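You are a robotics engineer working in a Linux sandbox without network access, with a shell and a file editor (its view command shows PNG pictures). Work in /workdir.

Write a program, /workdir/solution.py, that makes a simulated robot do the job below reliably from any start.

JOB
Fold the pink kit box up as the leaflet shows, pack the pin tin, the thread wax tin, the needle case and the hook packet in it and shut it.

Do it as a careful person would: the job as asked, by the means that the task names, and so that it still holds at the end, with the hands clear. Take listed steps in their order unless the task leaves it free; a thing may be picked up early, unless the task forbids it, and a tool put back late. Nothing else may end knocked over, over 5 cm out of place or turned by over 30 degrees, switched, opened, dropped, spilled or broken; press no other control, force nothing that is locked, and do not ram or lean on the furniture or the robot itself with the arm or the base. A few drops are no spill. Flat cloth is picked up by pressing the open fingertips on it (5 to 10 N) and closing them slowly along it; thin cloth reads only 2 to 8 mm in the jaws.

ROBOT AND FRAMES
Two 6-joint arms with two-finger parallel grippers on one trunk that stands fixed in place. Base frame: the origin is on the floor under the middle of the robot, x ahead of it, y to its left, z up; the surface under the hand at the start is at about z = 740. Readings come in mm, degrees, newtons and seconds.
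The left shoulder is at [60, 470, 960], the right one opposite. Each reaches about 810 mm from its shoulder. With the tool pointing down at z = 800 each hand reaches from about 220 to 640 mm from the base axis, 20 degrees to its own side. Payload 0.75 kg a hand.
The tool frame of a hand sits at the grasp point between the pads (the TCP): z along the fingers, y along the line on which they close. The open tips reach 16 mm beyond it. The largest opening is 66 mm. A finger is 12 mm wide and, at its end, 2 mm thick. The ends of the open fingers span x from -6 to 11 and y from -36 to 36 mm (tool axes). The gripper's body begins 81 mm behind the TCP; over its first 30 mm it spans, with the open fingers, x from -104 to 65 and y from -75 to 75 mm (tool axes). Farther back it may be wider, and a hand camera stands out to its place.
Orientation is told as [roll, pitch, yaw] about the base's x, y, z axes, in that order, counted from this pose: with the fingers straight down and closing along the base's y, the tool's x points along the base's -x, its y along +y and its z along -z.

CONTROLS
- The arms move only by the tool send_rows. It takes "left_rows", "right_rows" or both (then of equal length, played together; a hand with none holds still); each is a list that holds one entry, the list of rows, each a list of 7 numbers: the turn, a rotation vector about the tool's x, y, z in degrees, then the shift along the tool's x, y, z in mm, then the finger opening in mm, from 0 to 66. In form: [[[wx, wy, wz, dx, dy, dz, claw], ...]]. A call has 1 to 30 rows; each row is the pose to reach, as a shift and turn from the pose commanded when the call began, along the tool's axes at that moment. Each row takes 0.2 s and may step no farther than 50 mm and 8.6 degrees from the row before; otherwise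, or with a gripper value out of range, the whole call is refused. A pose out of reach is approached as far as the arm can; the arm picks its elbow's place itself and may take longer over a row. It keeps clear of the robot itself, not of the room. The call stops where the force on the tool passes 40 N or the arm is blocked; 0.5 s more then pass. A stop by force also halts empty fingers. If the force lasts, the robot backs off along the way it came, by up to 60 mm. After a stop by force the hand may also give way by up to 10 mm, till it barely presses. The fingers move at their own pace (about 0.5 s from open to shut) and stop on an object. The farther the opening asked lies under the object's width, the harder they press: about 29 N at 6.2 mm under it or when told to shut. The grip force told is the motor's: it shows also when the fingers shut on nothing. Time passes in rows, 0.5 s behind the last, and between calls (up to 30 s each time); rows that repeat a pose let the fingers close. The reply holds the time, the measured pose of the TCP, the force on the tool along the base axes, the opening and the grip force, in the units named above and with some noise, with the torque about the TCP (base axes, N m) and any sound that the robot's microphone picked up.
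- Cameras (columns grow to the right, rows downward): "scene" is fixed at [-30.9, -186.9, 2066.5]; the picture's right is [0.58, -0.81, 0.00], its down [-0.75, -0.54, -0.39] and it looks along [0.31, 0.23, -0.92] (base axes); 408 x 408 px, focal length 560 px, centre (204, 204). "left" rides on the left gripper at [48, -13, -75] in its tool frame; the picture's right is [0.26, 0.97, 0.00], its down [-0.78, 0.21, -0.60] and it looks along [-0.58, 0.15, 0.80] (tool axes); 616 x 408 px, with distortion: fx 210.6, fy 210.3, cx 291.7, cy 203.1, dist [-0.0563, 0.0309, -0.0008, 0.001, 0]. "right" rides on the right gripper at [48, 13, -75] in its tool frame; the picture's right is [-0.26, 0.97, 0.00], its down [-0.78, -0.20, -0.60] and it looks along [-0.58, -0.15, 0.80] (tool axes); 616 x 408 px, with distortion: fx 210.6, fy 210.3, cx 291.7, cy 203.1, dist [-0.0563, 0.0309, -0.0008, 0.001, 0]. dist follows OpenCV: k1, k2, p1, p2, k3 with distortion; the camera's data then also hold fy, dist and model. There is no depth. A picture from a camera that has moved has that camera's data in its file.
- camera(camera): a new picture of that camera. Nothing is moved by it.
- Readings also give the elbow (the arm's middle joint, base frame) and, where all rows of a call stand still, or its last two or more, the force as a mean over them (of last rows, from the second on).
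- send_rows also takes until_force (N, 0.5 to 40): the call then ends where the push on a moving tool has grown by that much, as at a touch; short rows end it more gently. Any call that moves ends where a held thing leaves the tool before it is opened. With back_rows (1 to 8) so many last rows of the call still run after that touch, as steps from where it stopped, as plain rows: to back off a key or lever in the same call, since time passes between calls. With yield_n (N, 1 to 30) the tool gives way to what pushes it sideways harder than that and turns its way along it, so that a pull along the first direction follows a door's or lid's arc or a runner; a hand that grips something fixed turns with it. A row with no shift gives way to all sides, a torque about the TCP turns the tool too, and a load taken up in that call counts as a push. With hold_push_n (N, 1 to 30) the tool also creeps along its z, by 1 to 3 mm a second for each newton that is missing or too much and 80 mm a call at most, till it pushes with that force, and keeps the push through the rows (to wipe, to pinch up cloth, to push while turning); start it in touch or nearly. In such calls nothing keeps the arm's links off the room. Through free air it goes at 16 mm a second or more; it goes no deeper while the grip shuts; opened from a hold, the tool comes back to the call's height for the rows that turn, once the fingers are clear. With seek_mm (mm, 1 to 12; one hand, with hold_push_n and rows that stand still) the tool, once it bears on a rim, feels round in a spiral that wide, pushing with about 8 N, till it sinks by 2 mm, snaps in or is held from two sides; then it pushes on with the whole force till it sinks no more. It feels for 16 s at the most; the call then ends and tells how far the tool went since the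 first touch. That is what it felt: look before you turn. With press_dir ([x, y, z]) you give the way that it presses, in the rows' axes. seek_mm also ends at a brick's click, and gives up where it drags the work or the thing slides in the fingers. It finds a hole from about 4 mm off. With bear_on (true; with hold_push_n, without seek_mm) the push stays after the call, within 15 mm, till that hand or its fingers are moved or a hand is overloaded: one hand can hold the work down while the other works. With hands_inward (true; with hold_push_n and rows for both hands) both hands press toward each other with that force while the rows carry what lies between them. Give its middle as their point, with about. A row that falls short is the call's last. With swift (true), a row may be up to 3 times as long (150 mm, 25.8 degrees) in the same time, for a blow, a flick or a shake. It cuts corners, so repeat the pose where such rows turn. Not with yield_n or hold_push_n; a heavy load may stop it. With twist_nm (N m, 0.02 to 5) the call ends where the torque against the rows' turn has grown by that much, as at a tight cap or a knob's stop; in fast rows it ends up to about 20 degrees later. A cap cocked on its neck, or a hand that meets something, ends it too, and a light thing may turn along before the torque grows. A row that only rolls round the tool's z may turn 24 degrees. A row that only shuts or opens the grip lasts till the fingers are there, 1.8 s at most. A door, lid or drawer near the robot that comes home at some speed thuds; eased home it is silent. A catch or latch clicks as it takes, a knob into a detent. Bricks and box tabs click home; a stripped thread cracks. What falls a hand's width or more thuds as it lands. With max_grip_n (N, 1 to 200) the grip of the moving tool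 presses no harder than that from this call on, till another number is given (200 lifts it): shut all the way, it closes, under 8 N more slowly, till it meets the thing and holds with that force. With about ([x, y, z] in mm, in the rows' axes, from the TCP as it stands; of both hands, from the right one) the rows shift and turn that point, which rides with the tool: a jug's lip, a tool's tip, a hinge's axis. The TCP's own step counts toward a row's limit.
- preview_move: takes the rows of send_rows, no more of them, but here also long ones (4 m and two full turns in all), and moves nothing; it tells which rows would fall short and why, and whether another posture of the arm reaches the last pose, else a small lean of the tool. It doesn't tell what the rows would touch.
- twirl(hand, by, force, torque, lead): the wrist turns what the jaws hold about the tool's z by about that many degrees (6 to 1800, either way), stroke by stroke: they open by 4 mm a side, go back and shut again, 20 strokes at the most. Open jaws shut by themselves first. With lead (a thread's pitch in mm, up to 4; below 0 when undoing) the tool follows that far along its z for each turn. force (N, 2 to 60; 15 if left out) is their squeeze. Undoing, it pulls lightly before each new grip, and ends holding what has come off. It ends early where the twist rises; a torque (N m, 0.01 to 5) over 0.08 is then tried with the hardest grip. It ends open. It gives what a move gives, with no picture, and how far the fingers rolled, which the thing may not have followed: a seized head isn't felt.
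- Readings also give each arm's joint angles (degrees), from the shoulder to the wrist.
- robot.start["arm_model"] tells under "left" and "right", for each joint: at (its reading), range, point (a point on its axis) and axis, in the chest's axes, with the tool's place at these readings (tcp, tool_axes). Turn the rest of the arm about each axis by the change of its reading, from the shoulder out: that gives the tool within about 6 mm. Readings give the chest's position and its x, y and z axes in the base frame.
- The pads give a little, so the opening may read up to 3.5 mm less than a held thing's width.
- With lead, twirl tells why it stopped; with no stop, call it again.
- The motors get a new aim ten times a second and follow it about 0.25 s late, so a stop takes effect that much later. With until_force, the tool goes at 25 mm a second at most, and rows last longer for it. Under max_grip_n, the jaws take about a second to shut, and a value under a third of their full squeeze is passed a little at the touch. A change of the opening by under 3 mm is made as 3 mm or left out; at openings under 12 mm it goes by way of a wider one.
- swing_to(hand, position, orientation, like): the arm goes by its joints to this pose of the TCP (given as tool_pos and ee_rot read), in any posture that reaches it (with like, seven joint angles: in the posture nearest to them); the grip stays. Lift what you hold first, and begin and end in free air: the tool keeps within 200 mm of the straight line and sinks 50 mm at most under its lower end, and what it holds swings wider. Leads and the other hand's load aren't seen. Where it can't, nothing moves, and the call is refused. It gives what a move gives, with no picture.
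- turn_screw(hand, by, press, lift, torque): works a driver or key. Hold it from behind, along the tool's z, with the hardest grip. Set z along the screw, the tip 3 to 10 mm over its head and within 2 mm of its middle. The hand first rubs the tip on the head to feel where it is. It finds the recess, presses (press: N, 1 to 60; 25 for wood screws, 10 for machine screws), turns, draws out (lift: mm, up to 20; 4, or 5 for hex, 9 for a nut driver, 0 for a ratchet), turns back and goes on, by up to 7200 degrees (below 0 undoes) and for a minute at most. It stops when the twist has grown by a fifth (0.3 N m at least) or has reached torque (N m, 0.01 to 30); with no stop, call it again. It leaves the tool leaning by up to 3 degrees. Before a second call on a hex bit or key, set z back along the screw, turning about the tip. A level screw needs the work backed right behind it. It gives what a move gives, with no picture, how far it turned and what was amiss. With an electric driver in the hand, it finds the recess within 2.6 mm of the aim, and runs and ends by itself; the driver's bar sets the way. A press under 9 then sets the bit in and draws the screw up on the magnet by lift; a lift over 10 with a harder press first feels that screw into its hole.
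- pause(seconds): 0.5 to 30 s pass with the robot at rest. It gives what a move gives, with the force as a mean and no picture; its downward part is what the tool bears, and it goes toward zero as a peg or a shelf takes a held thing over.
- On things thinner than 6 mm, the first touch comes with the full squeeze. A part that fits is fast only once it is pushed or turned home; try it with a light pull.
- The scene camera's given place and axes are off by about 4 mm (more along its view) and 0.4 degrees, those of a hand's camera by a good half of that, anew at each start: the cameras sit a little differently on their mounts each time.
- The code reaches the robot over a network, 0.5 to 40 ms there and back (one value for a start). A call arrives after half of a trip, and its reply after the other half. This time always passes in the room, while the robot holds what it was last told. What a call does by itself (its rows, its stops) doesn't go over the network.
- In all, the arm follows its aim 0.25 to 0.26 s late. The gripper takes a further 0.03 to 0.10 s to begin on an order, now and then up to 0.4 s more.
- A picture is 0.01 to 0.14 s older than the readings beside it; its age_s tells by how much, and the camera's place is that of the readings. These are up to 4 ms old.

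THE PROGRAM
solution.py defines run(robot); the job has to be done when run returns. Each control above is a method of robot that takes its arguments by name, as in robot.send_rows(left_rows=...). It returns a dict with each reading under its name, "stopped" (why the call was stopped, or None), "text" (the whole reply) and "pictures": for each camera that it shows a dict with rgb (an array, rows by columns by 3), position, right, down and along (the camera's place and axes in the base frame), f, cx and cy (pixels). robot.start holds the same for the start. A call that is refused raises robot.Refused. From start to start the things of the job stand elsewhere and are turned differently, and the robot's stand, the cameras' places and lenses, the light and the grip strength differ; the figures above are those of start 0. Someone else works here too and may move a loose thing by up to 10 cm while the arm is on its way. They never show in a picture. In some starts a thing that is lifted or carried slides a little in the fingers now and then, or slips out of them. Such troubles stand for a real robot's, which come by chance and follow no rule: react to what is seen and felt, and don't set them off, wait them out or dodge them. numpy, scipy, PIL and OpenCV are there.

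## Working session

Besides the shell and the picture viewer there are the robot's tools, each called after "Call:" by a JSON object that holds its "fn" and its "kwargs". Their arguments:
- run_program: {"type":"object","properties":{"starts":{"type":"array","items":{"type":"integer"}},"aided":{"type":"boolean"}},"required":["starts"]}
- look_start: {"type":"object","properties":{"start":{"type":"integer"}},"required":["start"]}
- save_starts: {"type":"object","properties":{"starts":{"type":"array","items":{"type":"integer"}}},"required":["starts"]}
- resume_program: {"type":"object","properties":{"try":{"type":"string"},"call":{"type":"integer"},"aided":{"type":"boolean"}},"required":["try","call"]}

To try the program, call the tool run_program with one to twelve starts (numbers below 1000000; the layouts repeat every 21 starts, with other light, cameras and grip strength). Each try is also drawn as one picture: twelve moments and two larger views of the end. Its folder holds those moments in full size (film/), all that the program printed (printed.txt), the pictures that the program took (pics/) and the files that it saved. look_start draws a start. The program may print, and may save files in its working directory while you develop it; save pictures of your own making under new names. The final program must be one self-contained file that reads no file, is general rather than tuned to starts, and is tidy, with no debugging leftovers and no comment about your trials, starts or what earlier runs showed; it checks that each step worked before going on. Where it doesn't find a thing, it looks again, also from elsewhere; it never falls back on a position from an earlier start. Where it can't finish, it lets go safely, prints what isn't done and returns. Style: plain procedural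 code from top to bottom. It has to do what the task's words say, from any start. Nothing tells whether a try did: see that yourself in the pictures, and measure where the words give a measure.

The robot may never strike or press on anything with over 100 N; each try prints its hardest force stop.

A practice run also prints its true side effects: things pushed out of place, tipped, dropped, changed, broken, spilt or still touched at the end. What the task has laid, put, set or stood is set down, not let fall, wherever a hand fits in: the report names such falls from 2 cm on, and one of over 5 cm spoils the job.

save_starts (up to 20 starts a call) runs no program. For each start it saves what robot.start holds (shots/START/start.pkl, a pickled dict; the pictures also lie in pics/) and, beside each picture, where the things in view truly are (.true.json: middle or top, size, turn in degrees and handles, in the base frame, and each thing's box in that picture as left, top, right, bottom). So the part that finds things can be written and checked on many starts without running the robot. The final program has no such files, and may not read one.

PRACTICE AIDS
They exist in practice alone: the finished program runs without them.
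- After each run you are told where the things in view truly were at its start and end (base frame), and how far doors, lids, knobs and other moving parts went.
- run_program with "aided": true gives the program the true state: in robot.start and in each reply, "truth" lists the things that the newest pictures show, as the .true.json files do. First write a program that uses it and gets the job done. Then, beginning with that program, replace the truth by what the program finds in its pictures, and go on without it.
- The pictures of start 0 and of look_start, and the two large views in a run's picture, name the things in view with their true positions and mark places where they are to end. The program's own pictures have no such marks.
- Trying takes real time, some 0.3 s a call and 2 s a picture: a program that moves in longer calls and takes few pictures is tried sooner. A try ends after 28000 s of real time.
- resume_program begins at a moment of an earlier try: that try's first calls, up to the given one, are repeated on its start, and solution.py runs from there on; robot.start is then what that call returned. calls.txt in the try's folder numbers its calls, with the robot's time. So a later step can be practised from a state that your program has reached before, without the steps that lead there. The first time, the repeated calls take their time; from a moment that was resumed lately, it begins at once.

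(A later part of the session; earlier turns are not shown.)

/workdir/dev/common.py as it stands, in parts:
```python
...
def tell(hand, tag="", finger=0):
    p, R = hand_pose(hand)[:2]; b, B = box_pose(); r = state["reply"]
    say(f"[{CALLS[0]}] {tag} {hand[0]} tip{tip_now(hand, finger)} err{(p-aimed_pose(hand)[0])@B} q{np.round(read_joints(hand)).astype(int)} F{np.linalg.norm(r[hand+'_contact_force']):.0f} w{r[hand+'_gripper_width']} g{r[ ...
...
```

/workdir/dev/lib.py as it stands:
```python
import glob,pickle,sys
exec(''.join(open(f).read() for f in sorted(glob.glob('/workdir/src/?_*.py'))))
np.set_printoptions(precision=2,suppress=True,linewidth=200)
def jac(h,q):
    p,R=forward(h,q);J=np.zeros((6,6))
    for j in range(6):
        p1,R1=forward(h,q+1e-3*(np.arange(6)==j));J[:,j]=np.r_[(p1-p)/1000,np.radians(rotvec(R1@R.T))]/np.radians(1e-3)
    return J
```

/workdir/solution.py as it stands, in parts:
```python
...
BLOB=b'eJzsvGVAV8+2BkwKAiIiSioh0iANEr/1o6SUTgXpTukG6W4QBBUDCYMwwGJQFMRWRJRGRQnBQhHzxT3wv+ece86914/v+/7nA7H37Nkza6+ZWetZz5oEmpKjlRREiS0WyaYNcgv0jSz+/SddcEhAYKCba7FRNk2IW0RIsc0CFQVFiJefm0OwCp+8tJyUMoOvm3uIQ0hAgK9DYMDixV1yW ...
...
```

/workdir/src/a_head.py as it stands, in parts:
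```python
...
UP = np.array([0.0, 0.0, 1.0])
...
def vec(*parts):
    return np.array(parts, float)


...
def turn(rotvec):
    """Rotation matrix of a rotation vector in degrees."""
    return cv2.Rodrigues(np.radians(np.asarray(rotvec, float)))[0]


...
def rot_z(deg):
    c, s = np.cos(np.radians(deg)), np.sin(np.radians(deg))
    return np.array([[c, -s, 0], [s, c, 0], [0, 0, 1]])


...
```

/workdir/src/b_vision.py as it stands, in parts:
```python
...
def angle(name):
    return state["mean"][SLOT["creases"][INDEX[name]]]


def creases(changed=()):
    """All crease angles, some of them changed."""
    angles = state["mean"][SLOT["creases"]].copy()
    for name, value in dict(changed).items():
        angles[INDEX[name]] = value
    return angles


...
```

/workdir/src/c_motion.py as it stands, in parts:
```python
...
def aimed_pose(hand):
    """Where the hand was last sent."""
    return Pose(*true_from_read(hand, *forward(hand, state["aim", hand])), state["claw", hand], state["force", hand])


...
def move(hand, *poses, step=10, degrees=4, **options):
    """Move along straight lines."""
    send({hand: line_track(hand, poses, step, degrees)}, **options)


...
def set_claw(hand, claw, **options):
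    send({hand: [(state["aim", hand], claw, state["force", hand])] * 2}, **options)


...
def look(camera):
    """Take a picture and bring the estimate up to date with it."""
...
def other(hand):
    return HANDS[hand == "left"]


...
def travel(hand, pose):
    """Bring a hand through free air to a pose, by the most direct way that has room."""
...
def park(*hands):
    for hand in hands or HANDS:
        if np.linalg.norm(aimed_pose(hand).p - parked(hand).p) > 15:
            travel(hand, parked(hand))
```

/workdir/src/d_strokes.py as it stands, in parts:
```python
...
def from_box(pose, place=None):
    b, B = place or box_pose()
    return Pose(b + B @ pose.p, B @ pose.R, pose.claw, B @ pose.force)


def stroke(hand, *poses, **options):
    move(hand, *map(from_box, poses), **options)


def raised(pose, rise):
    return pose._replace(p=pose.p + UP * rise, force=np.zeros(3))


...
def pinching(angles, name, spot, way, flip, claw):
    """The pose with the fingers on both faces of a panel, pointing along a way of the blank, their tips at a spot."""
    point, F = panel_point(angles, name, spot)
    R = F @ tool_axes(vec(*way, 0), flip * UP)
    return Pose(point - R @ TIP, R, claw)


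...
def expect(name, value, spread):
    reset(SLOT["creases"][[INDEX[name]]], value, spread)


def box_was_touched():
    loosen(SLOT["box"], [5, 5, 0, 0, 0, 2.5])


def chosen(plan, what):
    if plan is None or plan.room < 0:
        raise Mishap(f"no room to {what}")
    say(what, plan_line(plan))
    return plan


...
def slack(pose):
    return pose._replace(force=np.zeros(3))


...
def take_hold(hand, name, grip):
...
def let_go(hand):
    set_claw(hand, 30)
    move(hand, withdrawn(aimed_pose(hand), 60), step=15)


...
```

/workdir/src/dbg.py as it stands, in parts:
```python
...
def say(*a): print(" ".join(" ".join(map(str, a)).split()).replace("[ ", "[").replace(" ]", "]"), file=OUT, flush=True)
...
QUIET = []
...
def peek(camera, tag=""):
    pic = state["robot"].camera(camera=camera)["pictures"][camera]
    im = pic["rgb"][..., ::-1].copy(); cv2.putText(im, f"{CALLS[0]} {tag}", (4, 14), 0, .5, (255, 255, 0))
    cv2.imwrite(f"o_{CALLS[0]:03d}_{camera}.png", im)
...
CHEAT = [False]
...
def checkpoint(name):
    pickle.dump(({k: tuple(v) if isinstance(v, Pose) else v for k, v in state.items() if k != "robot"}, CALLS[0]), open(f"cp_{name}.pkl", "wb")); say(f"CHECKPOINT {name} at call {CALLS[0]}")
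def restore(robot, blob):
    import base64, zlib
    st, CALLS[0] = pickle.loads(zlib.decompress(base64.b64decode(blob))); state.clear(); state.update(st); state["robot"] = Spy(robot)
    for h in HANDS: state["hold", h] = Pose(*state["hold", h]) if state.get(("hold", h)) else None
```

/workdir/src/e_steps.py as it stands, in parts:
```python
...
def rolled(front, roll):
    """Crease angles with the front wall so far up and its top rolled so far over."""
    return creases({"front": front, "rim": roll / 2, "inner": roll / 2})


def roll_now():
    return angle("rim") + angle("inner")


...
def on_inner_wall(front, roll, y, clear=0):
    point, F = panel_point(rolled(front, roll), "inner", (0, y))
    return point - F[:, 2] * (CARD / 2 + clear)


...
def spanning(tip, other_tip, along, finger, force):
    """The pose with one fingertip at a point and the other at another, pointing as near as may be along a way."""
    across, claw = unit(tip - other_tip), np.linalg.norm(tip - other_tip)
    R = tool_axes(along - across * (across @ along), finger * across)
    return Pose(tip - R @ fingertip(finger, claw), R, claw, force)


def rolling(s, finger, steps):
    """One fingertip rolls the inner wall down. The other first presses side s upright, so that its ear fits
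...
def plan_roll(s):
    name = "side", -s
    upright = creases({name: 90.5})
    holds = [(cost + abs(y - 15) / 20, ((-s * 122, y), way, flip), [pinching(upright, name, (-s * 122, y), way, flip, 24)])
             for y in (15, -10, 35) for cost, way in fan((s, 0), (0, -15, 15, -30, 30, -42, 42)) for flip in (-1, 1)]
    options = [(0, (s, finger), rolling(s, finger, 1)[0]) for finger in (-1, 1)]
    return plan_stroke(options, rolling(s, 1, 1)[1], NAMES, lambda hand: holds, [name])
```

```bash
cd /workdir; cat src/e_steps.py; cat src/dbg.py dev/common.py dev/mk.py dev/plan1.py
```

```text
# ---------------------------------------------------------------- the sides and the ears

def fan(way, turns):
    return [(abs(deg) / 5, (rot_z(deg) @ vec(*way, 0))[:2]) for deg in turns]


def side_grips(s):
    return [(cost + abs(y) / 20, (s * 124, y), way) for y in (0, -40, 40) for cost, way in fan((-s, 0), (0, -20, 20, -35, 35))]


def fold_side(s):
    name = "side", s
    plans = [plan_lift(Edge(name, name, (s * 144.4, y), 136.6), FULL_BEND, presses((0, y), (-s * 40, y), (-s * 70, y)))
             for y in (0, -40, 40)]
    plan = chosen(best(plans), "lift a side")
    get_ready(plan, vec(4 * s, 0, -18))
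    lift_edge(plan, FULL_BEND, 6)
    tell(plan.hand, "bent"); dwell(5); tell(plan.hand, "held")
    ease_off(plan, FULL_BEND)
    look(plan.hand)


def ear_grips(name):
    s, end = name[1], PANELS[name][2][1]
    return [(cost, (s * 124, end * 102), way) for cost, way in fan((-s, 0), (0, -15, 15, -30, 30))]


def fold_ear(name):
    far = [(0, 150), (0, 230), (0, 275)] if name[0] == "front ear" else [(0, 230), (0, 275), (0, -150), (0, -90)]
    twist_in(name, ear_grips(name), presses(*far), {PANELS[name][0]: 88})


# ---------------------------------------------------------------- the front
# Either crease of the wall top may give first, so only their sum, the roll, is steered.

FRONT_EDGE = Edge("rim", "inner", (0, -170.9), 189.0)
INWARD = vec(0, 1, 0)
FIRST_ROLL, SET_ROLL = 68.0, 108.0


def rolled(front, roll):
    """Crease angles with the front wall so far up and its top rolled so far over."""
    return creases({"front": front, "rim": roll / 2, "inner": roll / 2})


def roll_now():
    return angle("rim") + angle("inner")


def expect_front(front, roll):
    for name, value, spread in (("front", front, 8), ("rim", roll / 2, 15), ("inner", roll / 2, 15)):
        expect(name, value, spread)
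    box_was_touched()


def on_inner_wall(front, roll, y, clear=0):
    point, F = panel_point(rolled(front, roll), "inner", (0, y))
    return point - F[:, 2] * (CARD / 2 + clear)


def raising(front, roll, lean, finger):
    """A fingertip behind the half raised inner wall pushes the front wall up."""
    R = turn([lean, 0, 0]) @ tool_axes(-UP, -finger * INWARD)
    push = panel_point(rolled(front, roll), "inner", (0, 0))[1][:, 2] * np.interp(front, [15, 45], [3.5, 2.5])
    return Pose(on_inner_wall(front, roll, -155) - R @ fingertip(finger, LIFT_CLAW), R, LIFT_CLAW, push)


def plan_front_lift():
    stages = [(0, FIRST_ROLL), (35, FIRST_ROLL), (70, FIRST_ROLL)]
    options = [(abs(lean - 25) / 4, (FRONT_EDGE, lean, finger),
                [carrying(FRONT_EDGE, 0, PRISE_LEAN, finger, 0)] + [raising(*stage, lean, finger) for stage in stages])
               for lean in (20, 25) for finger in (-1, 1)]
    return plan_stroke(options, [creases()] + [rolled(*stage) for stage in stages], ["front", "rim", "inner"],
                       presses((0, 0), (0, 20), (-50, 10), (50, 10), (0, 35)))


def lift_front():
    plan = chosen(plan_front_lift(), "lift the front wall")
    get_ready(plan, vec(0, -4, -18))
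    lift_edge(plan, FIRST_ROLL - 12, 6)
    stroke(plan.hand, *(raising(front, FIRST_ROLL, *plan.choice[1:]) for front in np.linspace(10, 72, 10)))
    tell(plan.hand, "up"); dwell(3); tell(plan.hand, "held")
    way = [slack(raising(*(k * vec(72, FIRST_ROLL)), *plan.choice[1:])) for k in np.linspace(1, KEPT_SHARE - 0.1, 5)]
    stroke(plan.hand, *way, withdrawn(way[-1], 40), step=20)
    expect_front(*(KEPT_SHARE * vec(72, FIRST_ROLL)))
    tell(plan.hand, "free")
    look(plan.hand)


def top_bends(n):
    return [rolled(np.interp(k, [0, 0.3], [angle("front"), 35]), roll_now() + (SET_ROLL - roll_now()) * k)
            for k in np.linspace(0, 1, n)]


def plan_top_bend():
    grips = [(cost, (0, -146), way) for cost, way in fan((0, 1), (0, -15, 15, -30, 30))]
    return plan_pinch("inner", grips, top_bends(4))


def bend_top():
    """Pinch the inner wall and turn it in, with the foot of the front wall pressed on the mat."""
    plan = chosen(plan_top_bend(), "bend the wall top")
    let_up()
    park(other(plan.hand))
    take_hold(plan.hand, "inner", plan.choice)
    poses = [pinching(shape, "inner", *plan.choice, 0) for shape in top_bends(12)]
    stroke(plan.hand, *(pose._replace(force=-UP * min(4, 2 * k)) for k, pose in enumerate(poses)), step=20, degrees=7)
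    tell(plan.hand, "twisted"); dwell(4); peek(plan.hand); tell(plan.hand, "held")
    stroke(plan.hand, *(pinching(rolled(38, roll), "inner", *plan.choice, 0)
                        for roll in np.linspace(SET_ROLL, KEPT_SHARE * SET_ROLL, 7)[1:]), step=20, degrees=8.2)
    expect_front(40, KEPT_SHARE * SET_ROLL)
    let_go(plan.hand)
    tell(plan.hand, "free")
    look(plan.hand)


def spanning(tip, other_tip, along, finger, force):
    """The pose with one fingertip at a point and the other at another, pointing as near as may be along a way."""
    across, claw = unit(tip - other_tip), np.linalg.norm(tip - other_tip)
    R = tool_axes(along - across * (across @ along), finger * across)
    return Pose(tip - R @ fingertip(finger, claw), R, claw, force)


def rolling(s, finger, steps):
    """One fingertip rolls the inner wall down. The other first presses side s upright, so that its ear fits
    under the wall top, and then goes round the corner to close the roll against the front wall."""
    keys = np.array([
        # front, roll, the tip's x, the other tip from it (bearing, distance, rise), lean, push down and on the side
        (angle("front"), roll_now(), 68, 17, 54, -19, 22, 0, 0),
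        (50, 75, 68, 17, 54, -19, 15, 1, 0),
        (62, 92, 68, 17, 54, -19, 8, 2, 0),
        (66, 95, 45, 17, 54, -19, 8, 2, 1.5),
        (90, 100, 46, 10, 52, -14, 4, 3, 1.5),
        (92, 125, 46, 10, 52, -3, 0, 4, 1.5),
        (90, 150, 46, 10, 52, 0, -5, 5, 1.5),
        (90, 150, 48, -15, 65, 0, -3, 5, 0),
        (90, 150, 48, -50, 65, 0, 0, 5, 0),
        (90, 150, 48, -90, 30, 0, 0, 5, 0),
        (90, 180, 48, -90, 9, 0, 0, 5, 0)])
    poses = []
    for k in np.arange(steps * (len(keys) - 1) + 1) / steps:
        front, roll, x, bearing, reach, rise, lean, down, inward = (np.interp(k, range(len(keys)), key) for key in keys.T)
        tip = on_inner_wall(front, roll, -157, 1) + vec(s * x, 0, 0)
        poses.append(spanning(tip, tip + (rot_z(bearing) @ vec(reach, 0, rise)) * [s, 1, 1], turn([lean, 0, 0]) @ -UP,
                              finger, vec(-s * inward, 0, -down)))
    return poses, [rolled(*key[:2]) for key in keys]


def plan_roll(s):
    name = "side", -s
    upright = creases({name: 90.5})
    holds = [(cost + abs(y - 15) / 20, ((-s * 122, y), way, flip), [pinching(upright, name, (-s * 122, y), way, flip, 24)])
             for y in (15, -10, 35) for cost, way in fan((s, 0), (0, -15, 15, -30, 30, -42, 42)) for flip in (-1, 1)]
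    options = [(0, (s, finger), rolling(s, finger, 1)[0]) for finger in (-1, 1)]
    return plan_stroke(options, rolling(s, 1, 1)[1], NAMES, lambda hand: holds, [name])

import pickle, time, copy, warnings
warnings.simplefilter("ignore")
np.set_printoptions(precision=1, suppress=True, linewidth=200)
OUT = open("dbg.txt", "w")
def say(*a): print(" ".join(" ".join(map(str, a)).split()).replace("[ ", "[").replace(" ]", "]"), file=OUT, flush=True)
CALLS = [0]
TRUTH = {}
QUIET = []
TN = {"floor": "", "front": " front wall", "rim": " wall top", "inner": " inner wall", "back": " back wall", "lid": " lid", "flap": " lid flap"}
for s_, n_ in ((-1, " left"), (1, " right")):
    TN.update({("side", s_): n_ + " side", ("front ear", s_): n_ + " front ear", ("back ear", s_): n_ + " back ear", ("wing", s_): n_ + " lid wing"})
def short(n): return n if isinstance(n, str) else n[0][0] + n[0].split()[-1][0:2] + "-+"[n[1] > 0]
class Spy:
    def __init__(s, r): s.r = r; s.start = r.start; s.Refused = r.Refused; s.note(r.start)
    def note(s, r):
        if r.get("truth"):
            TRUTH.clear(); TRUTH.update({t["name"]: t for t in r["truth"]})
    def __getattr__(s, n):
        def f(**k):
            CALLS[0] += 1
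            r = getattr(s.r, n)(**k); s.note(r)
            extra = [l for l in r["text"].split("\n") if not l.startswith(("time_s", "left_", "right_", "chest", "left joints", "right joints", "taken", "stops so far"))]
            if extra: say("  [%d]" % CALLS[0], " | ".join(extra))
            return r
        return f
def truth_line():
    b = TRUTH.get("pink kit box")
    return (f"({b['centre'][0]:.0f},{b['centre'][1]:.0f},{b['centre'][2]-740:.0f},{b['yaw']:.0f}" + (f",t{b['tilt']}) " if b['tilt'] else ") ") if b else "") + " ".join(f"{short(n)}={TRUTH['pink kit box' + TN[n]]['now']:.0f}" for n in NAMES[1:] if n not in QUIET and "pink kit box" + TN[n] in TRUTH and abs(TRUTH['pink kit box' + TN[n]]['now']) > .5)
def est_line():
    return f"{state['mean'][SLOT['box']][[0,1,5]]} " + " ".join(f"{short(n)}={angle(n):.0f}" for n in NAMES[1:] if n not in QUIET and abs(angle(n)) > .5)
def tell(hand, tag=""):
    p, R = hand_pose(hand); b, B = box_pose(); r = state["reply"]
    say(f"[{CALLS[0]}] {tag} {hand} tcp{(p-b)@B} err{(p-aimed_pose(hand)[0])@B} q{np.round(read_joints(hand)).astype(int)} F{np.array(r[hand+'_contact_force'])@B} w{r[hand+'_gripper_width']} g{r[hand+'_grip_force']}")
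def project(view, X):
    o, C = camera_pose(view); Y = (np.atleast_2d(X) - o) @ C
    uv = cv2.projectPoints(Y, np.zeros(3), np.zeros(3), *lens(view["picture"]))[0].reshape(-1, 2)
    uv[(Y[:, 2] < 5) | (abs(Y[:, :2] / Y[:, 2:]).max(1) > 2.2)] = -99
    return uv
def overlay(view, name):
    im = view["picture"]["rgb"][..., ::-1].copy(); b, B = box_pose(); o, C = camera_in_box(view, state["mean"])
    _, pts, _, _ = model_outline(panel_frames(state["mean"][SLOT["creases"]]), o, C, view["picture"]["f"])
    if len(pts):
        for u, v in project(view, pts @ B.T + b):
            if 0 <= u < im.shape[1] - 1 and 0 <= v < im.shape[0] - 1: im[int(round(v)), int(round(u))] = (0, 255, 255)
    cv2.putText(im, name, (4, 14), 0, .5, (255, 255, 0))
    cv2.imwrite(f"o_{CALLS[0]:03d}_{view['camera']}.png", im)
def peek(camera, tag=""):
    pic = state["robot"].camera(camera=camera)["pictures"][camera]
    im = pic["rgb"][..., ::-1].copy(); cv2.putText(im, f"{CALLS[0]} {tag}", (4, 14), 0, .5, (255, 255, 0))
    cv2.imwrite(f"o_{CALLS[0]:03d}_{camera}.png", im)
_look = look
CHEAT = [False]
def look(camera, *a, **k):
    v = _look(camera, *a, **k); overlay(v, str(CALLS[0]))
    say(f"[{CALLS[0]}] look {camera} {v['explained']}/{len(v['edges'][0])} EST {est_line()}  TRUE {truth_line()}")
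    if CHEAT[0]: cheat()
    return v
def checkpoint(name):
    pickle.dump(({k: tuple(v) if isinstance(v, Pose) else v for k, v in state.items() if k != "robot"}, CALLS[0]), open(f"cp_{name}.pkl", "wb")); say(f"CHECKPOINT {name} at call {CALLS[0]}")
def restore(robot, blob):
    import base64, zlib
    st, CALLS[0] = pickle.loads(zlib.decompress(base64.b64decode(blob))); state.clear(); state.update(st); state["robot"] = Spy(robot)
    for h in HANDS: state["hold", h] = Pose(*state["hold", h]) if state.get(("hold", h)) else None


def calibrate(robot):
    begin(robot); state["robot"] = Spy(robot)
    t = TRUTH["pink kit box"]; state["mean"][SLOT["box"]] = [*t["centre"][:2], 0, 0, 0, t["yaw"]]
    known = {h: fit_fingers(h, robot.start["pictures"][h], 66) for h in HANDS}
    for c in ("scene", "left", "right"):
        v = make_view(c, robot.start["pictures"][c], robot.start); state["mean"], state["cov"], n = fit_view(v); say(c, n, len(v["edges"][0]), est_line())
    for h in HANDS: swing(h, parked(h))
    look("scene")
    for h in HANDS:
        s = SIDE[h]; c = vec(420, 100 * s, 0)
        for d, z, yaw, lean, tw in (((0, 0), 900, 0, 10, 180), ((0, -40 * s), 850, -70 * s, 30, -90 * s), ((40, 0), 840, -120 * s, 12, 180), ((-20, -40*s), 850, 30 * s, 35, -40 * s), ((0, 20*s), 820, -60 * s, 0, 0)):
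            swing(h, Pose(c + vec(*d, z), leaning(yaw, lean, tw), 66)); v = look(h)
            known[h] = known[h] or fit_fingers(h, v["picture"], 66)
        swing(h, parked(h))
        for k in ("offset", "mount", "sag"): say(h, known[h], k, state["mean"][SLOT[h, k]].round(2).tolist(), np.sqrt(np.diag(state["cov"]))[SLOT[h, k]].round(2).tolist())
def tip_now(h, finger):
    p, R, w, _ = hand_pose(h); b, B = box_pose()
    return np.r_[((p + R @ fingertip(finger, w) - b) @ B)[:2], (finger_edges(finger, w) @ R[2]).min() + p[2] - 740]
def tell(hand, tag="", finger=0):
    p, R = hand_pose(hand)[:2]; b, B = box_pose(); r = state["reply"]
    say(f"[{CALLS[0]}] {tag} {hand[0]} tip{tip_now(hand, finger)} err{(p-aimed_pose(hand)[0])@B} q{np.round(read_joints(hand)).astype(int)} F{np.linalg.norm(r[hand+'_contact_force']):.0f} w{r[hand+'_gripper_width']} g{r[hand+'_grip_force']} {truth_line()}")
def cheat():
    state["mean"][SLOT["creases"][1:]] = [TRUTH["pink kit box" + TN[n]]["now"] if "pink kit box" + TN[n] in TRUTH else angle(n) for n in NAMES[1:]]
def plan_line(p):
    np.set_printoptions(precision=1, suppress=True, linewidth=200, legacy="1.25")
    h='' if p.hold is None else ' hold '+str(p.hold) if not isinstance(p.hold, Pose) else ' hold %s l%.0f'%((p.hold.p+p.hold.R@TIP)[:2].round().astype(int),np.degrees(np.arccos(-p.hold.R[2,2])))
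    return 'PLAN %.0f/%.0f %s %s%s'%(p.worth,p.room,p.hand[0],p.choice,h)
def survey():
    let_up(); park(); v = take_view("scene"); sh = find_box(v, state["mean"][5] + np.arange(-40, 41, 4)); say(f"[{CALLS[0]}] survey {sh:.2f} EST {est_line()} TRUE {truth_line()}"); box_was_touched()
def drag(goal):
    for _ in range(3):
        way = way_to(goal)
        if len(way) <= 2: break
        tree = card_tree([creases()]); ob = [(tree, tree)]
        spots = {"right": [(0, -30)], "left": [(0, 200)]}
        hold = {h: rate(h, presses(*spots[h])(h), ob, 1)[0].choice for h in HANDS}
        for h in HANDS: hold_down(h, hold[h], -9 * UP)
        pull = unit(np.r_[(way[-1] - way[0])[:2], 0]) * 4
        send({h: [(joints_for(h, p), 0, -9 * UP + pull) for p in (from_box(hold[h], placed(*pl)) for pl in way)] for h in HANDS})
        for h in HANDS: let_up(h)
        survey()
"""usage: mk.py exp.py [checkpoint.pkl]  -> solution.py"""
import sys,glob,base64,zlib,pickle
s=''.join(open(f).read() for f in sorted(glob.glob('src/?_*.py')))+open('src/dbg.py').read()
if len(sys.argv)>2:
    st,n=pickle.load(open(sys.argv[2],'rb'));st['reply']={k:v for k,v in st['reply'].items() if k not in('pictures','truth')}
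    s+='BLOB=%r\n'%base64.b64encode(zlib.compress(pickle.dumps((st,n))));print('resume at call',n)
else: s+='BLOB=None\n'
open('solution.py','w').write(s+open(sys.argv[1]).read())
exec(open('/workdir/dev/lib.py').read())
import time
class Rb: pass
r=Rb(); r.start=pickle.load(open('/workdir/shots/9/start.pkl','rb')); begin(r)
def put(x,y,yaw): state['mean'][SLOT['box']]=[x,y,0,0,0,yaw]
def setc(d): state['mean'][SLOT['creases']]=0; state['mean'][SLOT['creases']]=creases(d)
def show(p):
    if p is None: return '-'
    h='' if p.hold is None else ' hold '+str(p.hold) if not isinstance(p.hold, Pose) else ' hold %s l%.0f'%((p.hold.p+p.hold.R@TIP)[:2].round().astype(int),np.degrees(np.arccos(-p.hold.R[2,2])))
    return '%.0f/%.0f %s %s%s'%(p.worth,p.room,p.hand[0],p.choice,h)
def extent():
    b,B=box_pose(); c=card_cloud(creases())@B.T+b; return c.min(0)[:2].round().astype(int),c.max(0)[:2].round().astype(int)
```

View /workdir/start0/pics/000_scene.png

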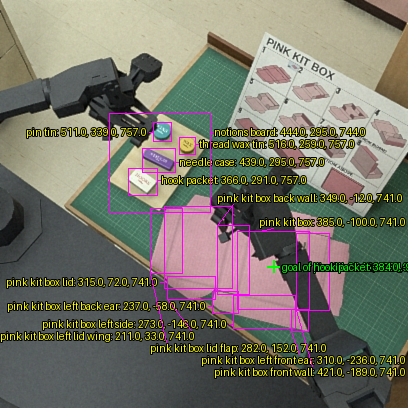

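```bash
cd /workdir; ls view runs/033 runs/032; cat runs/033/dbg.txt | tail -30; cat dev/e.py | tail -16; cat dev/sheet.py dev/lib.py
```

```text
view:
a.png
cal005.pkl
pts.npy
r0.png
s0.png
scenes_a.png
scenes_b.png
        for h in HANDS: let_up(h)
        survey()
def run(robot):
    restore(robot, BLOB); CHEAT[0] = True; QUIET.extend([("back ear", -1), ("back ear", 1)])
    try:
        h = "right"; choice = (1, 0)
        stages = fork_stages(22)
        stroke(h, forking(*stages[0], *choice, 10))
        for k in range(1, 22, 3):
            stroke(h, *(forking(*st, *choice) for st in stages[k:k + 3]), step=6); tell(h, f"{np.round(stages[k + 2])}")
            if k > 9: peek("left")
        set_claw(h, 0); tell(h, "shut"); peek(h)
        move(h, aimed_pose(h)._replace(force=-15 * UP)); tell(h, "pressed")
        move(h, slack(aimed_pose(h))); let_go(h); tell(h, "free"); peek(h); checkpoint("front")
    except Mishap as e:
        say("MISHAP", e); peek("scene"); peek("left"); peek("right")
"""usage: sheet.py run [first last] [cols] -> view/a.png"""
import sys,glob,cv2,numpy as np
d=sorted(glob.glob(f'runs/{sys.argv[1]}*'))[-1];a=sys.argv[2:]
fs=sorted(glob.glob(d+'/o_*.png'),key=lambda f:int(f.split('/')[-1].split('_')[1]));num=lambda f:int(f.split('/')[-1].split('_')[1])
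if a and ',' in a[0]: fs=[f for f in fs if str(num(f)) in a[0].split(',')];a=[0,0]+a[1:]
elif a: fs=[f for f in fs if int(a[0])<=num(f)<=int(a[1])]
c=int(a[2]) if len(a)>2 else 3;s=float(a[3]) if len(a)>3 else .8
ims=[cv2.imread(f) for f in fs];ims=[np.pad(i,((0,0),(0,616-i.shape[1]),(0,0))) for i in ims]
while len(ims)%c: ims.append(ims[0]*0)
cv2.imwrite('view/a.png',cv2.resize(np.vstack([np.hstack(ims[i:i+c]) for i in range(0,len(ims),c)]),None,fx=s,fy=s,interpolation=cv2.INTER_AREA if s<1 else cv2.INTER_CUBIC));print(len(fs))
import glob,pickle,sys
exec(''.join(open(f).read() for f in sorted(glob.glob('/workdir/src/?_*.py'))))
np.set_printoptions(precision=2,suppress=True,linewidth=200)
def jac(h,q):
    p,R=forward(h,q);J=np.zeros((6,6))
    for j in range(6):
        p1,R1=forward(h,q+1e-3*(np.arange(6)==j));J[:,j]=np.r_[(p1-p)/1000,np.radians(rotvec(R1@R.T))]/np.radians(1e-3)
    return Jls: cannot access 'runs/033': No such file or directory
ls: cannot access 'runs/032': No such file or directory
cat: runs/033/dbg.txt: No such file or directory
```

```bash
cd /workdir; ls runs | tail -8; ls runs/032*; tail -22 runs/033*/dbg.txt
```

```text
026_start9
027_start9
028_start9
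029_start9
030_start9
031_start9
032_start9
033_start9
calls.txt
cp_bend.pkl
cp_lift.pkl
cp_prefork.pkl
dbg.txt
film
film.png
o_164_right.png
o_169_right.png
o_174_right.png
o_178_right.png
o_183_right.png
o_187_right.png
o_193_right.png
o_196_right.png
o_199_right.png
o_202_right.png
o_205_scene.png
o_206_left.png
o_207_right.png
pics
printed.txt
solution.py
[195] [52. 72. -164.] r tip[-2.3 -102.1 45.4] err[-2.1 1.5 -1.] q[21 23 119 58 38 -28] F10 w52.1 g0.0 (395,-115,2,2) front=60 rim=3 inner=57 fea-=82 fea+=82
[196] [68. 86. -160.] r tip[-2.5 -73.7 41.3] err[-2.3 2.1 -0.9] q[25 25 117 59 35 -25] F11 w43.4 g0.5 (395,-115,2,2) front=73 rim=7 inner=74 fea-=85 fea+=85
[197] [83. 88. -153.] r tip[-2.6 -61.4 44.2] err[-2.4 1.7 -1.3] q[32 25 111 38 33 0] F12 w34.2 g2.0 (395,-115,1,2) front=81 rim=8 inner=84 fea-=87 fea+=90
[198] [83. 110. -153.] r tip[-2.2 -56.6 40.8] err[-2. 5. 4.6] q[33 26 110 33 33 5] F16 w34.7 g4.0 (395,-115,1,2) front=87 rim=8 inner=87 fea-=90 fea+=98
[200] [84. 132. -153.] r tip[-2.3 -53.4 41.2] err[-2.4 8.4 10.9] q[37 27 106 19 35 20] F25 w33.0 g11.5 (395,-115,1,2) front=91 rim=7 inner=92 fea-=94 fea+=103
[202] [87. 158. -153.] r tip[0. -58.6 37.1] err[-0.1 5.5 10.8] q[41 30 100 4 43 36] F30 w21.8 g8.9 (395,-115,1,2) front=91 rim=16 inner=115 fea-=91 fea+=91
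[204] stopped in row 3 (right hand): the force on the tool passed its limit at 40 N (the readings are from after the stop); the commanded pose is now the measured one
MISHAP stopped in row 3 (right hand): the force on the tool passed its limit at 40 N (the readings are from after the stop); the commanded pose is now the measured one
```

```bash
cd /workdir; cat dev/common.py > dev/e.py; cat >> dev/e.py <<'EOF'
def run(robot):
    restore(robot, BLOB); CHEAT[0] = True; QUIET.extend([("back ear", -1), ("back ear", 1)])
    try:
        s = 1
        plan = chosen(plan_roll(s), "roll"); h, o = plan.hand, other(plan.hand); finger = plan.choice[1]
        park(h)
        take_hold(o, ("side", -s), plan.hold)
        stroke(o, pinching(creases({("side", -s): 90.5}), ("side", -s), *plan.hold, 0)._replace(force=-5 * UP)); tell(o, "upright")
        expect(("side", -s), 90.5, 2); box_was_touched(); look(o)
        poses, _ = rolling(s, finger, 3)
        travel(h, from_box(raised(poses[0], 45))); look(h)
        checkpoint("preroll")
        poses, _ = rolling(s, finger, 3)
        stroke(h, raised(poses[0], 8), poses[0]); tell(h, "at", finger); peek(h)
        for k in range(1, len(poses), 3):
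            stroke(h, *poses[k:k + 3], step=6); tell(h, f"key {k // 3 + 1}", finger)
            if k // 3 in (1, 2, 4, 5, 7, 9): peek(h)
        set_claw(h, 0); tell(h, "shut"); peek(h)
        move(h, aimed_pose(h)._replace(force=-15 * UP)); tell(h, "pressed")
        move(h, slack(aimed_pose(h))); let_go(h); tell(h, "free"); peek(h); checkpoint("front")
    except Mishap as e:
        say("MISHAP", e); peek("scene"); peek("left"); peek("right")
EOF
python3 dev/mk.py dev/e.py runs/032_start9/cp_bend.pkl
```

```text
resume at call 187
```

Call:
{"fn": "resume_program", "kwargs": {"try": "032_start9", "call": 187, "aided": true}}

```text
start 9: the program ran to its end; ended at 440 s after 34 calls; force stops 0; side effects: kitbox inner is still touched; kitbox left side is still touched; picture: runs/034_start9/film.png
truly, at the start (base frame, mm): pink kit box middle [448.0, -71.0, 741.0], turned 0.0 degrees; pin tin middle [528.0, 374.0, 757.0], turned -88.0 degrees; pink kit box inside top [448.0, -69.0, 743.0], turned 0.0 degrees; thread wax tin middle [532.0, 294.0, 757.0], turned -88.0 degrees; needle case middle [455.0, 331.0, 757.0], turned -84.0 degrees; hook packet middle [382.0, 328.0, 757.0], turned -93.0 degrees; notions board middle [460.0, 331.0, 744.0], turned -88.0 degrees; pink kit box left side middle [328.0, -71.0, 741.0], turned to 0.0 degrees (shut 90.0, open 0.0); pink kit box left back ear middle [328.0, 25.0, 741.0], turned to 0.0 degrees (shut 90.0, open 0.0); pink kit box lid flap middle [449.0, 201.0, 741.0], turned to 0.0 degrees (shut 90.0, open 0.0); pink kit box left lid wing middle [339.0, 119.0, 741.0], turned to 0.0 degrees (shut 90.0, open 0.0); pink kit box left front ear middle [328.0, -168.0, 741.0], turned to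 -0.0 degrees (shut 90.0, open 0.0); pink kit box back wall middle [449.0, 25.0, 741.0], turned to -0.0 degrees (shut 90.0, open 0.0); pink kit box lid middle [449.0, 115.0, 741.0], turned to 0.0 degrees (shut 90.0, open 0.0); pink kit box front wall middle [448.0, -167.0, 741.0], turned to -0.0 degrees (shut 90.0, open 0.0); pink kit box wall top middle [448.0, -194.0, 741.0], turned to -0.0 degrees (shut 90.0, open 0.0)
truly, at the end (base frame, mm): pink kit box middle [373.0, -131.0, 754.0], turned -4.0 degrees; pin tin middle [528.0, 374.0, 757.0], turned -88.0 degrees; pink kit box inside top [373.0, -130.0, 755.0], turned -4.0 degrees; thread wax tin middle [532.0, 294.0, 757.0], turned -88.0 degrees; needle case middle [455.0, 331.0, 757.0], turned -84.0 degrees; hook packet middle [382.0, 328.0, 757.0], turned -93.0 degrees; pink kit box left side middle [276.0, -125.0, 766.0], turned to 92.0 degrees (shut 90.0, open 0.0); pink kit box right side middle [475.0, -138.0, 789.0], turned to 67.0 degrees (shut 90.0, open 0.0); pink kit box left front ear middle [300.0, -195.0, 768.0], turned to 89.4 degrees (shut 90.0, open 0.0); pink kit box inner wall middle [359.0, -197.0, 827.0], turned to 39.8 degrees (shut 90.0, open 0.0); pink kit box front wall middle [365.0, -206.0, 777.0], turned to 82.6 degrees (shut 90.0, open 0.0); pink kit box back wall middle [380.0, -36.0, 754.0], turned to 1.5 degrees (shut 90.0, open 0.0); pink kit box right back ear middle [455.0, -64.0, 796.0], turned to 81.2 degrees (shut 90.0, open 0.0); pink kit box left lid wing middle [277.0, 65.0, 744.0], turned to 1.7 degrees (shut 90.0, open 0.0); pink kit box lid middle [386.0, 55.0, 758.0], turned to 0.9 degrees (shut 90.0, open 0.0); pink kit box right lid wing middle [495.0, 50.0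, 772.0], turned to 0.1 degrees (shut 90.0, open 0.0)
truly, parts that move: pink kit box left side turns from 90 (shut) to 0 (open) degrees: 0 at the start, 0 to 92.1 on the way, 92 at the end; pink kit box left back ear turns from 90 (shut) to 0 (open) degrees: 0 at the start, 0 to 81.7 on the way, 81.6 at the end; pink kit box lid flap turns from 90 (shut) to 0 (open) degrees: 0 at the start, 0 to 0.2 on the way, 0.2 at the end; pink kit box left lid wing turns from 90 (shut) to 0 (open) degrees: 0 at the start, 0 to 1.7 on the way, 1.7 at the end; pink kit box left front ear turns from 90 (shut) to 0 (open) degrees: -0 at the start, -0 to 98 on the way, 89.4 at the end; pink kit box back wall turns from 90 (shut) to 0 (open) degrees: -0 at the start, -0 to 1.5 on the way, 1.5 at the end; pink kit box lid turns from 90 (shut) to 0 (open) degrees: 0 at the start, 0 to 0.9 on the way, 0.9 at the end; pink kit box front wall turns from 90 (shut) to 0 (open) degrees: -0 at the start, -0 to 89.6 on the way, 82.6 at the end
```

```bash
cd /workdir; cat runs/034*/dbg.txt; python3 dev/sheet.py 034 180 260 3 0.75
```

```text
roll PLAN 7/10 r (1, 1) hold ((-122, 15), array([1. , -0.3]), -1)
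[190] look left 222/251 EST [387.8 -117.2 1.2] front=38 rim=2 inner=53 lid=1 ssi-=80 fea-=82 ssi+=77 fea+=82 TRUE (395,-115,2,2) front=40 rim=3 inner=51 ssi-=79 fea-=82
[193] upright l tip[-95.9 15.8 20.] err[0.2 0.7 -5.7] q[66 58 52 5 56 156] F17 w1.7 g32.7 (396,-115,1,2) front=40 rim=3 inner=51 ssi-=90 fea-=86
[194] look left 80/80 EST [388.4 -116.2 1.5] front=40 rim=3 inner=52 ssi-=90 fea-=82 ssi+=77 fea+=82 TRUE (396,-115,1,2) front=40 rim=3 inner=51 ssi-=90 fea-=86
[196] look right 299/323 EST [387.7 -115.4 1.4] front=40 rim=3 inner=51 ssi-=90 fea-=86 ssi+=78 fea+=82 TRUE (396,-115,1,2) front=40 rim=3 inner=51 ssi-=90 fea-=86 ssi+=78 fea+=82
CHECKPOINT preroll at call 196
[197] at r tip[66.5 -108.9 69.1] err[-0.7 1.9 1.1] q[22 51 60 24 83 -89] F8 w59.1 g1.3 (396,-115,1,2) front=22 rim=5 inner=76 ssi-=90 fea-=84 ssi+=78 fea+=82
[199] key 1 r tip[66.3 -87.7 69.2] err[-0.8 -0.3 -1.5] q[27 54 53 17 86 -82] F20 w59.1 g0.8 (396,-115,1,2) front=31 rim=8 inner=88 ssi-=90 fea-=85 ssi+=78 fea+=82
[200] key 2 r tip[66.5 -66.2 63.8] err[-0.7 -0.4 -1.9] q[31 59 44 11 91 -77] F21 w58.8 g0.9 (396,-115,1,2) front=43 rim=9 inner=98 ssi-=90 fea-=87 ssi+=78 fea+=82
[202] key 3 r tip[44.7 -61.9 59.1] err[0.4 -1.5 -4.4] q[33 54 54 12 85 -77] F23 w58.8 g0.4 (396,-115,1,2) front=44 rim=9 inner=105 ssi-=90 fea-=87 ssi+=90 fea+=87
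[204] key 4 r tip[46.1 -36.6 46.6] err[-0.3 -0.7 -4.1] q[36 54 55 9 80 -68] F13 w52.9 g0.3 (396,-115,1,2) front=70 rim=10 inner=109 ssi-=90 fea-=89 ssi+=92 fea+=89
[205] key 5 r tip[45.4 -33.9 41.9] err[-0.2 4.1 6.2] q[40 46 70 1 63 -63] F17 w52.9 g0.0 (396,-115,1,2) front=75 rim=10 inner=112 ssi-=91 fea-=96 ssi+=89 fea+=89
[207] key 6 r tip[45.5 -33.3 39.] err[-0.5 14. 14.1] q[42 45 72 -4 60 -59] F22 w52.6 g0.1 (396,-115,1,2) front=76 rim=10 inner=112 ssi-=92 fea-=98 ssi+=90 fea+=89
[209] key 7 r tip[47.1 -34.5 38.5] err[-0.9 13. 13.2] q[39 44 73 -2 60 -38] F20 w65.5 g1.2 (396,-116,1,1) front=78 rim=10 inner=113 ssi-=92 fea-=98 ssi+=89 fea+=89
[210] key 8 r tip[53.9 -49.5 33.] err[5.1 -1.4 7.5] q[36 40 82 -1 52 -6] F8 w63.6 g1.7 (394,-120,2,-1) front=63 rim=2 inner=67 ssi-=91 fea-=89 ssi+=81 fea+=83
[212] key 9 r tip[77.4 -66.1 37.2] err[28.4 -19.1 11.8] q[35 38 85 -3 50 34] F32 w31.6 g4.5 (377,-127,1,-3) front=80 rim=1 inner=62 ssi-=92 fea-=89 ssi+=70 fea+=86
[213] key 10 r tip[78.2 -77.4 37.4] err[29.1 -15.1 19.] q[35 38 85 -3 49 35] F35 w9.5 g7.3 (375,-127,1,-2) front=90 rim=-7 inner=29 ssi-=92 fea-=90 ssi+=68 fea+=101
[215] shut r tip[78.3 -84.3 37.6] err[29.2 -17.3 19.2] q[35 38 86 -3 49 36] F33 w2.8 g12.7 (375,-126,1,-2) front=90 rim=-7 inner=21 ssi-=92 fea-=90 ssi+=67 fea+=89
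[217] pressed r tip[78.2 -84.1 37.2] err[29.1 -17.1 18.8] q[35 38 86 -3 49 36] F38 w2.8 g12.7 (375,-126,1,-2) front=90 rim=-7 inner=21 ssi-=92 fea-=90 ssi+=67 fea+=89
[220] free r tip[59. -77.3 75.5] err[10.8 -10. -3.] q[37 34 85 -2 57 35] F12 w30.2 g1.4 (373,-131,14,-4,t7) front=83 inner=40 back=2 ssi-=92 fea-=89 ssi+=67 fea+=86
CHECKPOINT front at call 221
12
```

View /workdir/view/a.png

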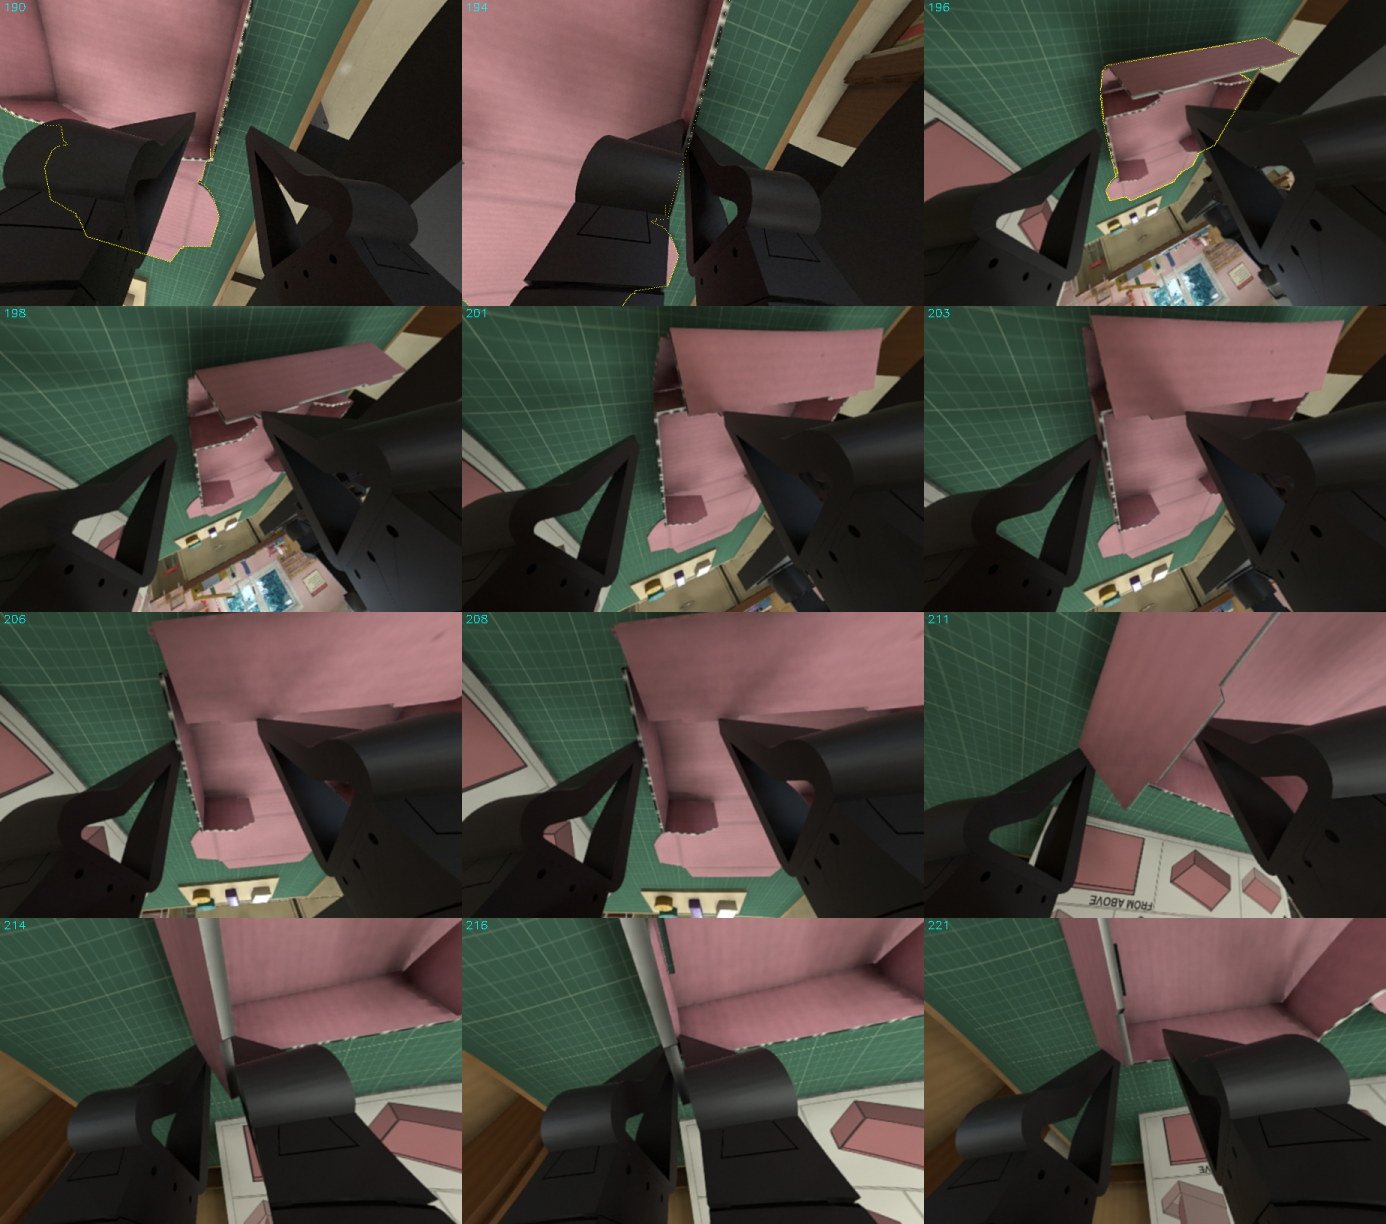

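```bash
cd /workdir; python3 - <<'EOF'
s=open('src/e_steps.py').read()
a=s.index('    keys = np.array([\n        # front, roll, the tip'); b=s.index('def plan_roll')
s=s[:a]+'''    keys = np.array([
        # front, roll, the tip's gap, the other tip from it (bearing, distance, rise), lean, push down and on the side
        (angle("front"), roll_now(), 12, 17, 62, -15, 24, 0, 0),
        (angle("front"), roll_now(), 1, 17, 62, -15, 24, 0, 0),
        (62, 66, 1, 17, 61, -22, 14, 1, 0),
        (78, 86, 1, 17, 61, -23, 8, 2, 0),
        (82, 90, 1, 14, 47, -21, 6, 2, 1.5),
        (92, 100, 1, 10, 46, -14, 4, 3, 1.5),
        (92, 125, 1, 10, 46, -3, 0, 4, 1.5),
        (91, 150, 1, 10, 46, 0, -5, 5, 1.5),
        (90, 150, 1, -15, 62, 0, -3, 5, 0),
        (90, 150, 1, -50, 62, 0, 0, 5, 0),
        (90, 150, 0, -90, 30, 0, 0, 5, 0),
        (90, 180, 0, -90, 9, 0, 0, 5, 0)])
    poses = []
    for k in np.arange(steps * (len(keys) - 1) + 1) / steps:
        front, roll, gap, bearing, reach, rise, lean, down, inward = (np.interp(k, range(len(keys)), key) for key in keys.T)
        tip = on_inner_wall(front, roll, -152, gap) + vec(s * 52, 0, 0)
        poses.append(spanning(tip, tip + (rot_z(bearing) @ vec(reach, 0, rise)) * [s, 1, 1], turn([lean, 0, 0]) @ -UP,
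                              finger, vec(-s * inward, 0, -down)))
    return poses, [rolled(*key[:2]) for key in keys]


'''+s[b:]
s=s.replace('''    return creases({"front": front, "rim": roll / 2, "inner": roll / 2})
''','''    share = np.interp(angle("rim") - angle("inner"), [-20, 20], [0.1, 0.9])
    rim = np.interp(roll, [0, 100, 150, 180], [0, 100 * share, 5 + 100 * share, 90])
    return creases({"front": front, "rim": rim, "inner": roll - rim})
''')
open('src/e_steps.py','w').write(s)
EOF
cat dev/common.py > dev/e.py; cat >> dev/e.py <<'EOF'
def run(robot):
    restore(robot, BLOB); CHEAT[0] = True; QUIET.extend([("back ear", -1), ("back ear", 1)])
    try:
        s = 1; h, o, finger = "right", "left", 1
        poses, _ = rolling(s, finger, 3)
        stroke(h, raised(poses[0], 45), poses[0]); tell(h, "at", finger); peek(h)
        for k in range(1, len(poses), 3):
            stroke(h, *poses[k:k + 3], step=6); tell(h, f"key {k // 3 + 1}", finger)
            if k // 3 in (2, 4, 6, 8, 9): peek(h)
        set_claw(h, 0); tell(h, "shut"); peek(h)
        move(h, aimed_pose(h)._replace(force=-15 * UP)); tell(h, "pressed")
        move(h, slack(aimed_pose(h))); let_go(h); tell(h, "free"); peek(h); checkpoint("front")
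    except Mishap as e:
        say("MISHAP", e); peek("scene"); peek("left"); peek("right")
EOF
python3 dev/mk.py dev/e.py runs/034_start9/cp_preroll.pkl
```

```text
resume at call 196
```

Call:
{"fn": "resume_program", "kwargs": {"try": "034_start9", "call": 196, "aided": true}}

```text
start 9: the program ran to its end; ended at 434 s after 25 calls; force stops 0; side effects: kitbox left side is still touched; picture: runs/035_start9/film.png
truly, at the start (base frame, mm): pink kit box middle [448.0, -71.0, 741.0], turned 0.0 degrees; pin tin middle [528.0, 374.0, 757.0], turned -88.0 degrees; pink kit box inside top [448.0, -69.0, 743.0], turned 0.0 degrees; thread wax tin middle [532.0, 294.0, 757.0], turned -88.0 degrees; needle case middle [455.0, 331.0, 757.0], turned -84.0 degrees; hook packet middle [382.0, 328.0, 757.0], turned -93.0 degrees; notions board middle [460.0, 331.0, 744.0], turned -88.0 degrees; pink kit box left side middle [328.0, -71.0, 741.0], turned to 0.0 degrees (shut 90.0, open 0.0); pink kit box left back ear middle [328.0, 25.0, 741.0], turned to 0.0 degrees (shut 90.0, open 0.0); pink kit box lid flap middle [449.0, 201.0, 741.0], turned to 0.0 degrees (shut 90.0, open 0.0); pink kit box left lid wing middle [339.0, 119.0, 741.0], turned to 0.0 degrees (shut 90.0, open 0.0); pink kit box left front ear middle [328.0, -168.0, 741.0], turned to -0.0 degrees (shut 90.0, open 0.0); pink kit box back wall middle [449.0, 25.0, 741.0], turned to -0.0 degrees (shut 90.0, open 0.0); pink kit box lid middle [449.0, 115.0, 741.0], turned to 0.0 degrees (shut 90.0, open 0.0); pink kit box front wall middle [448.0, -167.0, 741.0], turned to -0.0 degrees (shut 90.0, open 0.0); pink kit box wall top middle [448.0, -194.0, 741.0], turned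 to -0.0 degrees (shut 90.0, open 0.0)
truly, at the end (base frame, mm): pink kit box middle [397.0, -115.0, 741.0], turned 2.0 degrees; pin tin middle [528.0, 374.0, 757.0], turned -88.0 degrees; pink kit box inside top [397.0, -113.0, 743.0], turned 2.0 degrees; thread wax tin middle [532.0, 294.0, 757.0], turned -88.0 degrees; needle case middle [455.0, 331.0, 757.0], turned -84.0 degrees; hook packet middle [382.0, 328.0, 757.0], turned -93.0 degrees; pink kit box left side middle [301.0, -119.0, 766.0], turned to 90.3 degrees (shut 90.0, open 0.0); pink kit box left back ear middle [325.0, -46.0, 765.0], turned to 81.6 degrees (shut 90.0, open 0.0); pink kit box right front ear middle [472.0, -185.0, 770.0], turned to 81.9 degrees (shut 90.0, open 0.0); pink kit box inner wall middle [400.0, -198.0, 798.0], turned to 79.6 degrees (shut 90.0, open 0.0); pink kit box wall top middle [401.0, -217.0, 783.0], turned to 16.9 degrees (shut 90.0, open 0.0); pink kit box front wall middle [401.0, -201.0, 761.0], turned to 52.0 degrees (shut 90.0, open 0.0); pink kit box left front ear middle [333.0, -187.0, 765.0], turned to 87.6 degrees (shut 90.0, open 0.0); pink kit box right side middle [498.0, -111.0, 765.0], turned to 80.7 degrees (shut 90.0, open 0.0); pink kit box back wall middle [394.0, -19.0, 742.0], turned to 0.0 degrees (shut 90.0, open 0.0); pink kit box right back ear middle [468.0, -40.0, 769.0], turned to 81.3 degrees (shut 90.0, open 0.0)
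truly, parts that move: pink kit box left side turns from 90 (shut) to 0 (open) degrees: 0 at the start, 0 to 90.7 on the way, 90.3 at the end; pink kit box left back ear turns from 90 (shut) to 0 (open) degrees: 0 at the start, 0 to 81.7 on the way, 81.6 at the end; pink kit box lid flap turns from 90 (shut) to 0 (open) degrees: 0 at the start, 0 to 0.2 on the way, 0.2 at the end; pink kit box left lid wing turns from 90 (shut) to 0 (open) degrees: 0 at the start, 0 to 0.3 on the way, 0.3 at the end; pink kit box left front ear turns from 90 (shut) to 0 (open) degrees: -0 at the start, -0 to 90.1 on the way, 87.6 at the end; pink kit box back wall turns from 90 (shut) to 0 (open) degrees: -0 at the start, -0 to 0.2 on the way, 0 at the end; pink kit box lid turns from 90 (shut) to 0 (open) degrees: 0 at the start, 0 to 0 on the way, 0 at the end; pink kit box front wall turns from 90 (shut) to 0 (open) degrees: -0 at the start, -0 to 90.7 on the way, 52 at the end
```

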